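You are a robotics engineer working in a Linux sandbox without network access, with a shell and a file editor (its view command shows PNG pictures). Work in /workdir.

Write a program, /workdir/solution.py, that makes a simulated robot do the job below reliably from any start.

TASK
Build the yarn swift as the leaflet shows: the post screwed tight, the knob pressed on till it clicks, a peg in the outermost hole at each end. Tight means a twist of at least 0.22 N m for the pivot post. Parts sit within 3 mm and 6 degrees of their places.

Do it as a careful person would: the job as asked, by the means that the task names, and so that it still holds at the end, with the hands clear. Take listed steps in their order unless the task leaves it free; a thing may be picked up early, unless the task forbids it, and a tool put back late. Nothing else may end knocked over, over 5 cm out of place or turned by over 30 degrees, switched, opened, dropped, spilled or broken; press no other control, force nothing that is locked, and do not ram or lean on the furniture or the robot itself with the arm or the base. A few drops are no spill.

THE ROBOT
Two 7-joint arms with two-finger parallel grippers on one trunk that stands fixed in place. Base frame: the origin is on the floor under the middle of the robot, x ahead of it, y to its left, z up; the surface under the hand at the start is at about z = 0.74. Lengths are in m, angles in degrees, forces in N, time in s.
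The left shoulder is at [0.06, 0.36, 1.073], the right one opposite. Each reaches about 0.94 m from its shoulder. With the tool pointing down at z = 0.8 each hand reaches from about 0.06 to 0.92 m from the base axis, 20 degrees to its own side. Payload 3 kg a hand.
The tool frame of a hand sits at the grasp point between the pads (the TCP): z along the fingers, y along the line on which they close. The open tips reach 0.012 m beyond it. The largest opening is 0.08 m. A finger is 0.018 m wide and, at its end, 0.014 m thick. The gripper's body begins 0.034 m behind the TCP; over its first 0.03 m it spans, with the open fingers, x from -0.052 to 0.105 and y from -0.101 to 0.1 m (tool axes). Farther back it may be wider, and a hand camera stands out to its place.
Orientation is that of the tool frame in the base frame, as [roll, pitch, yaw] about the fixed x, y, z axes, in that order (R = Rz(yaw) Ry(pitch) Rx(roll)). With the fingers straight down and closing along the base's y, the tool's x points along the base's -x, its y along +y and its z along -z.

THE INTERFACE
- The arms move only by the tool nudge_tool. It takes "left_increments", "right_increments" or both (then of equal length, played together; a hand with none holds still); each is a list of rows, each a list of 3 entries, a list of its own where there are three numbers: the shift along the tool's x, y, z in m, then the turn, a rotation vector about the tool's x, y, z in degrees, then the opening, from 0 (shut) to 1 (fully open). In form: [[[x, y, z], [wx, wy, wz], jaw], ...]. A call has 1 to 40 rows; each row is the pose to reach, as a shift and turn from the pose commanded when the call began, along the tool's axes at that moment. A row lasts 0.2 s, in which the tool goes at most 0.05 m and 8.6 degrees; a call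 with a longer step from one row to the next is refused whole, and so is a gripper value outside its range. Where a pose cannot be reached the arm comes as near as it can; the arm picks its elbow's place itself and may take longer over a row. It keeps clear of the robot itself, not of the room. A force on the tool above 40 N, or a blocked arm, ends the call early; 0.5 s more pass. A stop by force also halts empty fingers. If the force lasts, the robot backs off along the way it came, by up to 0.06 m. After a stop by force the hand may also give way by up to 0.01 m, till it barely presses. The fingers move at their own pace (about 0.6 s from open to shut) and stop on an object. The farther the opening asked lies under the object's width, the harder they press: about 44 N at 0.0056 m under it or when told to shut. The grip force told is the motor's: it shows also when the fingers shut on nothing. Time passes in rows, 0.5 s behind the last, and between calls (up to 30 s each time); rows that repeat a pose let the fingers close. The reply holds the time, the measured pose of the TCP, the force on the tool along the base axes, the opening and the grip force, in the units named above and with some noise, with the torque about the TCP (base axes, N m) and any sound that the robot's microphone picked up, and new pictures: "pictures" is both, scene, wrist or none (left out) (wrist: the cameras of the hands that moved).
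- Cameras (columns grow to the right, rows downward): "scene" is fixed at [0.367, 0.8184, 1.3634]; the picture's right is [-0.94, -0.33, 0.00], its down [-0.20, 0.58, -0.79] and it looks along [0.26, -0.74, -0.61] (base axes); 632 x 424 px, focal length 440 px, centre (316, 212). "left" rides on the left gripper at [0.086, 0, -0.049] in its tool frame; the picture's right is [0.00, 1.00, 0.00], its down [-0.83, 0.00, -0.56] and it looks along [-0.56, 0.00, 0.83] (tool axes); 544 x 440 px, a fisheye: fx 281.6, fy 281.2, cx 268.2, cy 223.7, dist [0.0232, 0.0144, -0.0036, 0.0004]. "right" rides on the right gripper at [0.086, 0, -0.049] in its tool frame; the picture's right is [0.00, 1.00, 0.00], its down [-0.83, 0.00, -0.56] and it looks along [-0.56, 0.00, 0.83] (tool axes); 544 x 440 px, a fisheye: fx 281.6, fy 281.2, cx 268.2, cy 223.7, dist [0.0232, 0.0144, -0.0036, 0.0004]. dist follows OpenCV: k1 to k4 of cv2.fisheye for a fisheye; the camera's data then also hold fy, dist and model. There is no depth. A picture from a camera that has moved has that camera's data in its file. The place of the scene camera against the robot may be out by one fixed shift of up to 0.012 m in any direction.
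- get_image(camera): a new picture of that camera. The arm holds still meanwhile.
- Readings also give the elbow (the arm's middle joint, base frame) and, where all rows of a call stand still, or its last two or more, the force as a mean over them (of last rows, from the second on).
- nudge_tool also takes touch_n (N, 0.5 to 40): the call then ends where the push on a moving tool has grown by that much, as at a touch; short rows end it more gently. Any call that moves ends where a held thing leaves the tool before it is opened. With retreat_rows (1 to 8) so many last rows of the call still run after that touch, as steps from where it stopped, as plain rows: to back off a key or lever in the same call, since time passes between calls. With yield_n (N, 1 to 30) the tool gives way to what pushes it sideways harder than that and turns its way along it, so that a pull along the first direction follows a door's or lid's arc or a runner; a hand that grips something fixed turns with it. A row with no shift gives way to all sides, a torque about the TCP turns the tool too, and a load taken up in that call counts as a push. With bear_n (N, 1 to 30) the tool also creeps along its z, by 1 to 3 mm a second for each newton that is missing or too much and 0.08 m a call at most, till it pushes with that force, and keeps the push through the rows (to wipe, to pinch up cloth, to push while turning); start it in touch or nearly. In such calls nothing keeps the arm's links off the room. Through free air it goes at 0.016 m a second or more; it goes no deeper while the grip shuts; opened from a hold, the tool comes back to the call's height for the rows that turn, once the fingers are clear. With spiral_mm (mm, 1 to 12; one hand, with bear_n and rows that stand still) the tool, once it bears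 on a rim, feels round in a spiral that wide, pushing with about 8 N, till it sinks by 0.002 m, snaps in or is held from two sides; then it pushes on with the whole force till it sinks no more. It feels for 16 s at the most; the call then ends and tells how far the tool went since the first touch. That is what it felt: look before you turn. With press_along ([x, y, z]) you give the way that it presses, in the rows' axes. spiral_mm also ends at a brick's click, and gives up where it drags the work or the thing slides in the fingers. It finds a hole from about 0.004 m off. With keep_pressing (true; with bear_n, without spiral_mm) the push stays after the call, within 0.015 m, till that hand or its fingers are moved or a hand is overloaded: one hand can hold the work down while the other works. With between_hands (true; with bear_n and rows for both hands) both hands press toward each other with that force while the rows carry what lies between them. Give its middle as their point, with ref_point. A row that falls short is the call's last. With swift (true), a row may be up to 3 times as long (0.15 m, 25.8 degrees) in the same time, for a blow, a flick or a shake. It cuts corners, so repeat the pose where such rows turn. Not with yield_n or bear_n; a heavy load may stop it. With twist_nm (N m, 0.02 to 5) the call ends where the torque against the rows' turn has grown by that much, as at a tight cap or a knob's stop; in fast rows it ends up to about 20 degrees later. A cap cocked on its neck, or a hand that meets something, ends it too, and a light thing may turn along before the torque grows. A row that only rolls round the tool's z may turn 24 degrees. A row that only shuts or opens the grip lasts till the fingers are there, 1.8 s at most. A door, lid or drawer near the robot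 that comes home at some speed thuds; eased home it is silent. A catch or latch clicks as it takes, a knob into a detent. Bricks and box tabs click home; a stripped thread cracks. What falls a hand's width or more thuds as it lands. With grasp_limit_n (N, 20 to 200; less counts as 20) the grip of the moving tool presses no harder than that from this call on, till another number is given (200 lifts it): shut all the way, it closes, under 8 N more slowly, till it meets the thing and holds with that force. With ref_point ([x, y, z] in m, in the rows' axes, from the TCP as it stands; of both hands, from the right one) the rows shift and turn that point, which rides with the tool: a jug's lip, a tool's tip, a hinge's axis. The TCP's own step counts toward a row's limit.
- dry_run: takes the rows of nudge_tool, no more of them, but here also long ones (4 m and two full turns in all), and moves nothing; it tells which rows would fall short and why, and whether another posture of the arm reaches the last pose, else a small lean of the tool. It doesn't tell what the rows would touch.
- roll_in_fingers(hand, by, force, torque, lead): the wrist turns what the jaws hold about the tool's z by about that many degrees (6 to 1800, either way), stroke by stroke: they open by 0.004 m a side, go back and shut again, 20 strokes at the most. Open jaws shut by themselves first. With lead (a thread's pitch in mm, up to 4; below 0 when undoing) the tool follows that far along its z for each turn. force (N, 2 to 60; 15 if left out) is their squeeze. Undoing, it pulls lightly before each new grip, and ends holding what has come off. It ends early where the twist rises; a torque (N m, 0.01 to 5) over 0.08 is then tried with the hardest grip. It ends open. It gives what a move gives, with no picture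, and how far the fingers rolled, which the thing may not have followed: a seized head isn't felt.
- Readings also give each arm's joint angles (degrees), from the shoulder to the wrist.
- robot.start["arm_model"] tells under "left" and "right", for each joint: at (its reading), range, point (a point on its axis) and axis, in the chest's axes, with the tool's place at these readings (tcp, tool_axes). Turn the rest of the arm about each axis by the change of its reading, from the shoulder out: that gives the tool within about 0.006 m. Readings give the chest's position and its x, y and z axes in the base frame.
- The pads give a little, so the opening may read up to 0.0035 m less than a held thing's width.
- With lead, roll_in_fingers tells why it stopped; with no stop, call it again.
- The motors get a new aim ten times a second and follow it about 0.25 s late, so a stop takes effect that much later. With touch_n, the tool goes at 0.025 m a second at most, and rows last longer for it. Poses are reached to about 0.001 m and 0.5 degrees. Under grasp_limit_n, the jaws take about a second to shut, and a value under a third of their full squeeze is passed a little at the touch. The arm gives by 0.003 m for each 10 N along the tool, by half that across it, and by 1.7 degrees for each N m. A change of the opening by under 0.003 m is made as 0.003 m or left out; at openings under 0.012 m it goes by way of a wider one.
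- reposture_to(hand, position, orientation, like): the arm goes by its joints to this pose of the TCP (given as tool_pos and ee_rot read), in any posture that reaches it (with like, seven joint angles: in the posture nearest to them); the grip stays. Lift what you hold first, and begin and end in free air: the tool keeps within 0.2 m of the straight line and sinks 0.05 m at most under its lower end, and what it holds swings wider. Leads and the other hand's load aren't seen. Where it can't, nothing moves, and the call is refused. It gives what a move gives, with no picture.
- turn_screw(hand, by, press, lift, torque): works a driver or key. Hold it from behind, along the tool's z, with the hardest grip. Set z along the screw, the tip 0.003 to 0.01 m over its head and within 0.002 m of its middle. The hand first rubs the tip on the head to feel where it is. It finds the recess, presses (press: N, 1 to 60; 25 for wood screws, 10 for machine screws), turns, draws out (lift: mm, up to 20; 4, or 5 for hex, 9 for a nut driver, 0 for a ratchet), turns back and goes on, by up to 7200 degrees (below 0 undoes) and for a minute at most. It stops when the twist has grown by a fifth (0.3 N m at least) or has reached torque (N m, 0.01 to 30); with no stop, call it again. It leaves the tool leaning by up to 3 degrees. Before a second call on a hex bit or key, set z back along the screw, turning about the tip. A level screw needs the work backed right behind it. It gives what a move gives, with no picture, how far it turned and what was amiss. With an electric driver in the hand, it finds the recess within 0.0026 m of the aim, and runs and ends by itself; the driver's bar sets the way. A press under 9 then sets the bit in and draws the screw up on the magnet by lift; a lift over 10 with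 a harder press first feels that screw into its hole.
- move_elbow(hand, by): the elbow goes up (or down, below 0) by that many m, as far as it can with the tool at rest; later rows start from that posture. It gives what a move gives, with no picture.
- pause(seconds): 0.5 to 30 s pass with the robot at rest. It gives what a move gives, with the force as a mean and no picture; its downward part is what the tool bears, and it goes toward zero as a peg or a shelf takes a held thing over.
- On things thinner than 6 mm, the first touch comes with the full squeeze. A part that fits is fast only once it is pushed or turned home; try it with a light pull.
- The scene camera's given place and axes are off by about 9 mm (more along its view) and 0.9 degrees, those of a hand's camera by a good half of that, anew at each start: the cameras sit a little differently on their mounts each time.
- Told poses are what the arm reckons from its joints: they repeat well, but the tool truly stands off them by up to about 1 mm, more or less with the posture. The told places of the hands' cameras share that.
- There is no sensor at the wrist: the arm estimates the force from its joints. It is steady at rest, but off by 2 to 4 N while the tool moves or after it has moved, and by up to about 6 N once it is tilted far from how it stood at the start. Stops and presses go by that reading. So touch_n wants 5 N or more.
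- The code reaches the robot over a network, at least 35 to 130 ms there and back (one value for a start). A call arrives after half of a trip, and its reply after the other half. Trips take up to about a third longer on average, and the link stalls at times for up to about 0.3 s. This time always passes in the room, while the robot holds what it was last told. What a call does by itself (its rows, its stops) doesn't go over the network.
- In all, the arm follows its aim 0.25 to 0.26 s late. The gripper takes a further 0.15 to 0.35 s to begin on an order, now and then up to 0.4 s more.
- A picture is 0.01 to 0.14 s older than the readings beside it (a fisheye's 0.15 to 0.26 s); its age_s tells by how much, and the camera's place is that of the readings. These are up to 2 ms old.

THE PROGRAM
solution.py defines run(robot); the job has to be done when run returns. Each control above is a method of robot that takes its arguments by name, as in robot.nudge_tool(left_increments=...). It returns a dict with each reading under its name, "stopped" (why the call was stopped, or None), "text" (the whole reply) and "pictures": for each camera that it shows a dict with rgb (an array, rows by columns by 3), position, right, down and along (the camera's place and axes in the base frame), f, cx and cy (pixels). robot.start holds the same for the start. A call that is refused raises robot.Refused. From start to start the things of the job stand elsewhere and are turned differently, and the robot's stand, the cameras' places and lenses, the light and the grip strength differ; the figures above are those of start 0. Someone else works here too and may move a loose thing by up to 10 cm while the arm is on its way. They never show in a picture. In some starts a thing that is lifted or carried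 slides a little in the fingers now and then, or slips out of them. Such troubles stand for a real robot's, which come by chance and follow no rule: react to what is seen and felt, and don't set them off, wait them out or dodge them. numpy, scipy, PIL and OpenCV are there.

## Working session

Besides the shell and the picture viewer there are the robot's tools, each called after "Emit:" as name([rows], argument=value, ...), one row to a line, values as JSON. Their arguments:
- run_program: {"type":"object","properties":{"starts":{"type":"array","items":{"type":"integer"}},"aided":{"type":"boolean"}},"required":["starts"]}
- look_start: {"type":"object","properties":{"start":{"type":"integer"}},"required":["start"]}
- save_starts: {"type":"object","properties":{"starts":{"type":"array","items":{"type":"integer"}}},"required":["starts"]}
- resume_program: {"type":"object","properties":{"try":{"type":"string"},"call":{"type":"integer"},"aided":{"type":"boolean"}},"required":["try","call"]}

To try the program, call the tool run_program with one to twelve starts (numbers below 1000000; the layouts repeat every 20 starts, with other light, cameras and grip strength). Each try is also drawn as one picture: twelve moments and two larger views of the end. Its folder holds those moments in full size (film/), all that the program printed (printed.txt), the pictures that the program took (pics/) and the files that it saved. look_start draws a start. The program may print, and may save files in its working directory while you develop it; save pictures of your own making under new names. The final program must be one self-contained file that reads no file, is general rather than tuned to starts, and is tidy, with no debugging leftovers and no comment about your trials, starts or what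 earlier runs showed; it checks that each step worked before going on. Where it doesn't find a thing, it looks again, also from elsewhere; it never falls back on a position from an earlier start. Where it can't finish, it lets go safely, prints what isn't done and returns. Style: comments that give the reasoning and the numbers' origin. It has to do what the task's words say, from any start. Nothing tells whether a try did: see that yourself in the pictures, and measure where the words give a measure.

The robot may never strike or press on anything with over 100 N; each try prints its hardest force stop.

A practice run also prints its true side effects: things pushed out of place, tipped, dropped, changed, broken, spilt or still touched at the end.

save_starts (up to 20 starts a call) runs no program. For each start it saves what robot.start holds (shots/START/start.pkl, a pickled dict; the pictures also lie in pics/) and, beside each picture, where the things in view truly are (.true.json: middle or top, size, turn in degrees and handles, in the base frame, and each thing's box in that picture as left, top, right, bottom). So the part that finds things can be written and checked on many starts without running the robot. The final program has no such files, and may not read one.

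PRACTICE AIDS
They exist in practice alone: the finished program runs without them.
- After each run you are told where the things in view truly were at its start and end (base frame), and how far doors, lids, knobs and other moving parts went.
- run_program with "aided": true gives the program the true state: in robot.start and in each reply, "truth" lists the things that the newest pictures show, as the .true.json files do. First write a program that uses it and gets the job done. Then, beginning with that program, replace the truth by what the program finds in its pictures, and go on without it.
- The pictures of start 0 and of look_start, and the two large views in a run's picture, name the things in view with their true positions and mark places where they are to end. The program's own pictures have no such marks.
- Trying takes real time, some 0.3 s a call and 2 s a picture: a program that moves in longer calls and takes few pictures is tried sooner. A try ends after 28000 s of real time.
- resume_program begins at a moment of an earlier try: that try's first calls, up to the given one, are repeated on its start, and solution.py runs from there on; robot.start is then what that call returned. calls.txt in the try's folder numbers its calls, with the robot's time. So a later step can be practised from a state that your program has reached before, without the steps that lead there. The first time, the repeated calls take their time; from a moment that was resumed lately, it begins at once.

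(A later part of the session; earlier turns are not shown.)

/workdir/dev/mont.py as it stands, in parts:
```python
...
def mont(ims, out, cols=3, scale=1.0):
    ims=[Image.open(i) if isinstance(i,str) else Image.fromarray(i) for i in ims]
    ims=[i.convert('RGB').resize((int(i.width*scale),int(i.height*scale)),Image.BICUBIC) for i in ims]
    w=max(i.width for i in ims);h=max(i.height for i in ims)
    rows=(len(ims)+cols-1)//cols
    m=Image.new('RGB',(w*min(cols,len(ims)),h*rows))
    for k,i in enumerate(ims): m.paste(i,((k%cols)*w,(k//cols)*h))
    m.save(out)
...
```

```bash
cd /workdir; cut -c1-250 runs/011_start5/printed.txt | head -24
```

```text
grip t 322.5 [0.576, -0.337, 0.8298] [-179.8, -0.3, 165.0] F [2.8, -1.8, 2.6] T [0.02, 0.14, 0.04] open 0.0131 34.5 []
    [([0.476, 0.065, 0.904], -75.0, 0), ([0.564, -0.074, 0.834], 32.0, 0), ([0.564, -0.074, 0.834], -58.0, 180)]
peg t 333.1 [0.4764, 0.0658, 0.9281] [-179.8, -0.1, -165.1] F [0.1, -0.7, 1.1] T [0.01, -0.04, 0.14] open 0.0131 33.8 []
peg t 334.1 [0.4763, 0.0659, 0.9247] [-179.8, -0.1, -165.1] F [0.3, -0.5, 1.4] T [0.01, -0.01, 0.19] open 0.0131 33.9 []
peg t 335.1 [0.4763, 0.0659, 0.9208] [-179.8, -0.1, -165.1] F [0.5, -0.1, 1.7] T [-0.15, 0.04, 0.15] open 0.0131 33.7 []
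peg t 336.2 [0.4765, 0.066, 0.9172] [-179.7, -0.1, -165.1] F [0.3, -1.0, 1.8] T [-0.12, 0.08, 0.25] open 0.0131 34.3 []
peg t 337.2 [0.4766, 0.0655, 0.9141] [-179.6, 0.0, -165.1] F [1.1, -1.8, 2.3] T [-0.21, -0.01, 0.08] open 0.0131 34.4 []
peg t 338.2 [0.477, 0.0656, 0.9102] [-179.7, 0.0, -165.1] F [1.3, -2.1, 2.4] T [-0.18, 0.1, 0.19] open 0.0131 33.7 []
peg t 339.3 [0.4772, 0.0655, 0.9073] [-179.7, 0.0, -165.1] F [1.6, -1.7, 2.7] T [-0.11, 0.0, 0.22] open 0.0131 34.1 []
    [([0.477, 0.065, 0.88], -75.0, 1), ([0.564, -0.074, 0.834], 32.0, 0), ([0.564, -0.074, 0.835], -58.0, 177)]
    [([0.478, 0.065, 0.883], -75.0, 0), ([0.564, -0.074, 0.834], 32.0, 0), ([0.564, -0.074, 0.834], -58.0, 180)]
grip t 351.8 [0.5641, -0.3819, 0.8305] [179.8, -0.2, 165.0] F [0.1, 0.3, 1.4] T [-0.24, 0.0, 0.03] open 0.0131 33.9 []
    [([0.478, 0.065, 0.883], -75.0, 0), ([0.704, 0.013, 0.904], -76.0, 0), ([0.564, -0.074, 0.834], 32.0, 0), ([0.564, -0.074, 0.834], -58.0, 180)]
peg t 362.2 [0.7042, 0.0134, 0.9283] [-179.9, 0.1, -164.9] F [0.5, 0.3, 1.6] T [-0.24, 0.01, 0.09] open 0.0131 33.8 []
peg t 363.2 [0.7043, 0.0136, 0.9247] [-179.9, 0.1, -164.9] F [1.1, 0.3, 2.4] T [-0.19, -0.01, 0.05] open 0.0131 33.6 []
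peg t 364.3 [0.7041, 0.0135, 0.9208] [-179.9, 0.1, -164.9] F [0.9, -0.1, 2.4] T [-0.09, 0.13, 0.15] open 0.0131 33.5 []
peg t 365.3 [0.7037, 0.0144, 0.9177] [-179.8, 0.0, -164.9] F [-0.2, -1.3, 2.9] T [0.05, 0.11, 0.09] open 0.0131 33.9 []
peg t 366.4 [0.7037, 0.0141, 0.9158] [-179.9, 0.1, -164.9] F [-0.2, -1.4, 5.1] T [0.0, 0.15, 0.1] open 0.0131 33.9 []
peg t 367.4 [0.7031, 0.0139, 0.9105] [-179.9, -0.1, -164.9] F [-1.1, -1.8, 2.3] T [-0.17, 0.31, -0.08] open 0.0131 33.9 ['heard: pop']
peg t 368.4 [0.7031, 0.0139, 0.9068] [-179.9, 0.1, -164.9] F [0.5, -0.9, 1.4] T [-0.11, 0.25, -0.1] open 0.0131 34.0 ['heard: snap']
    [([0.478, 0.065, 0.882], -74.0, 1), ([0.703, 0.013, 0.88], -76.0, 1), ([0.564, -0.074, 0.834], 32.0, 1), ([0.564, -0.074, 0.834], -58.0, 179)]
    [([0.478, 0.064, 0.883], -75.0, 0), ([0.703, 0.012, 0.883], -76.0, 0), ([0.564, -0.074, 0.834], 32.0, 0), ([0.564, -0.074, 0.834], -58.0, 180)]
grip t 380.9 [0.5528, -0.4252, 0.8308] [179.9, 0.0, 164.9] F [0.0, -1.5, 1.2] T [-0.18, 0.03, 0.0] open 0.0131 34.0 []
    [([0.478, 0.064, 0.883], -75.0, 0), ([0.703, 0.012, 0.883], -76.0, 0), ([0.424, -0.162, 0.905], -73.0, 1), ([0.564, -0.074, 0.834], 32.0, 0), ([0.564, -0.074, 0.834], -58.0, 180)]
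```

View /workdir/runs/011_start5/film.png

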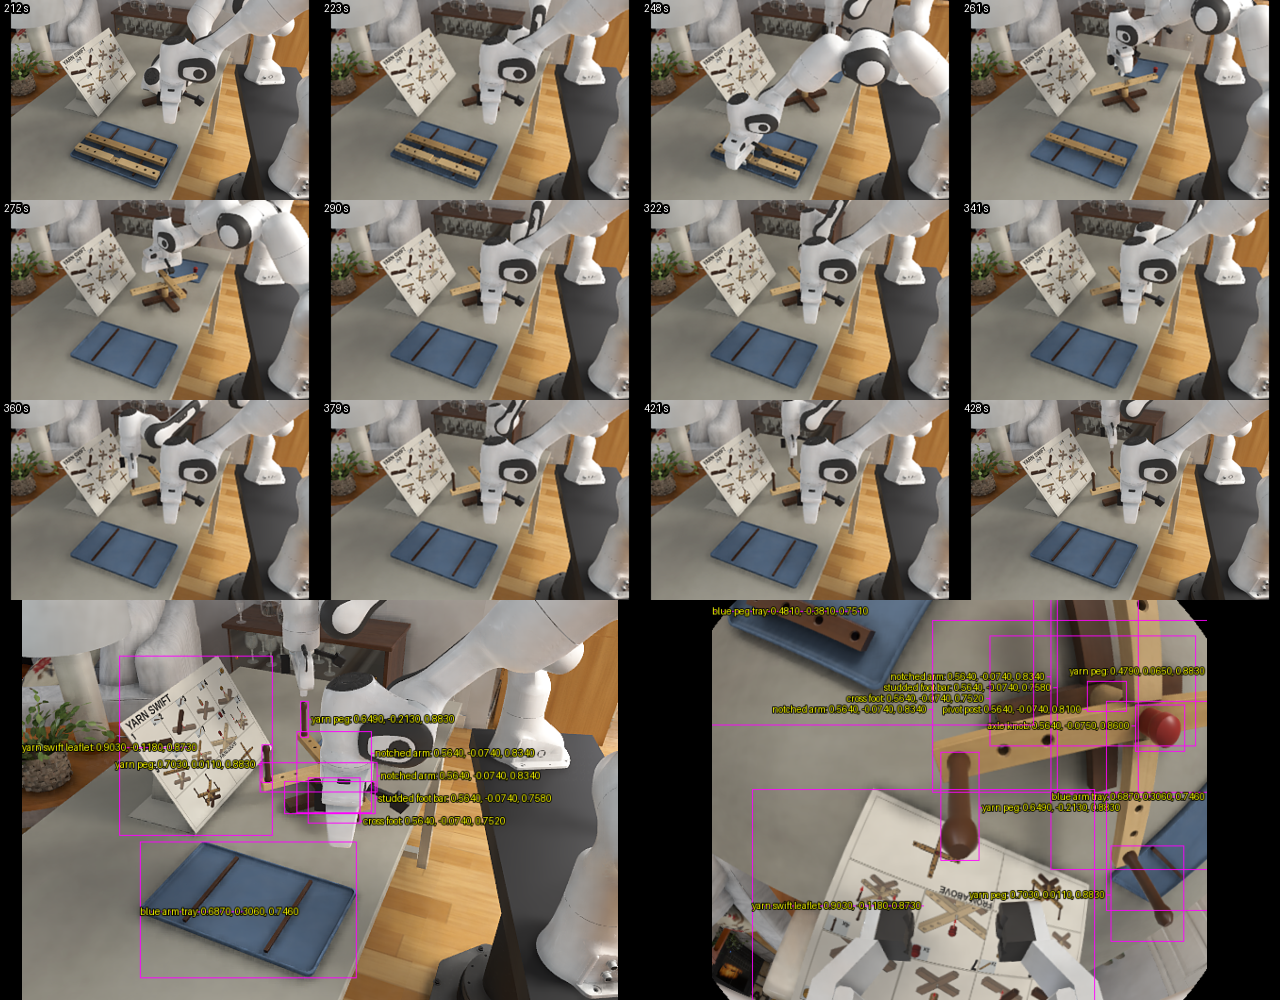

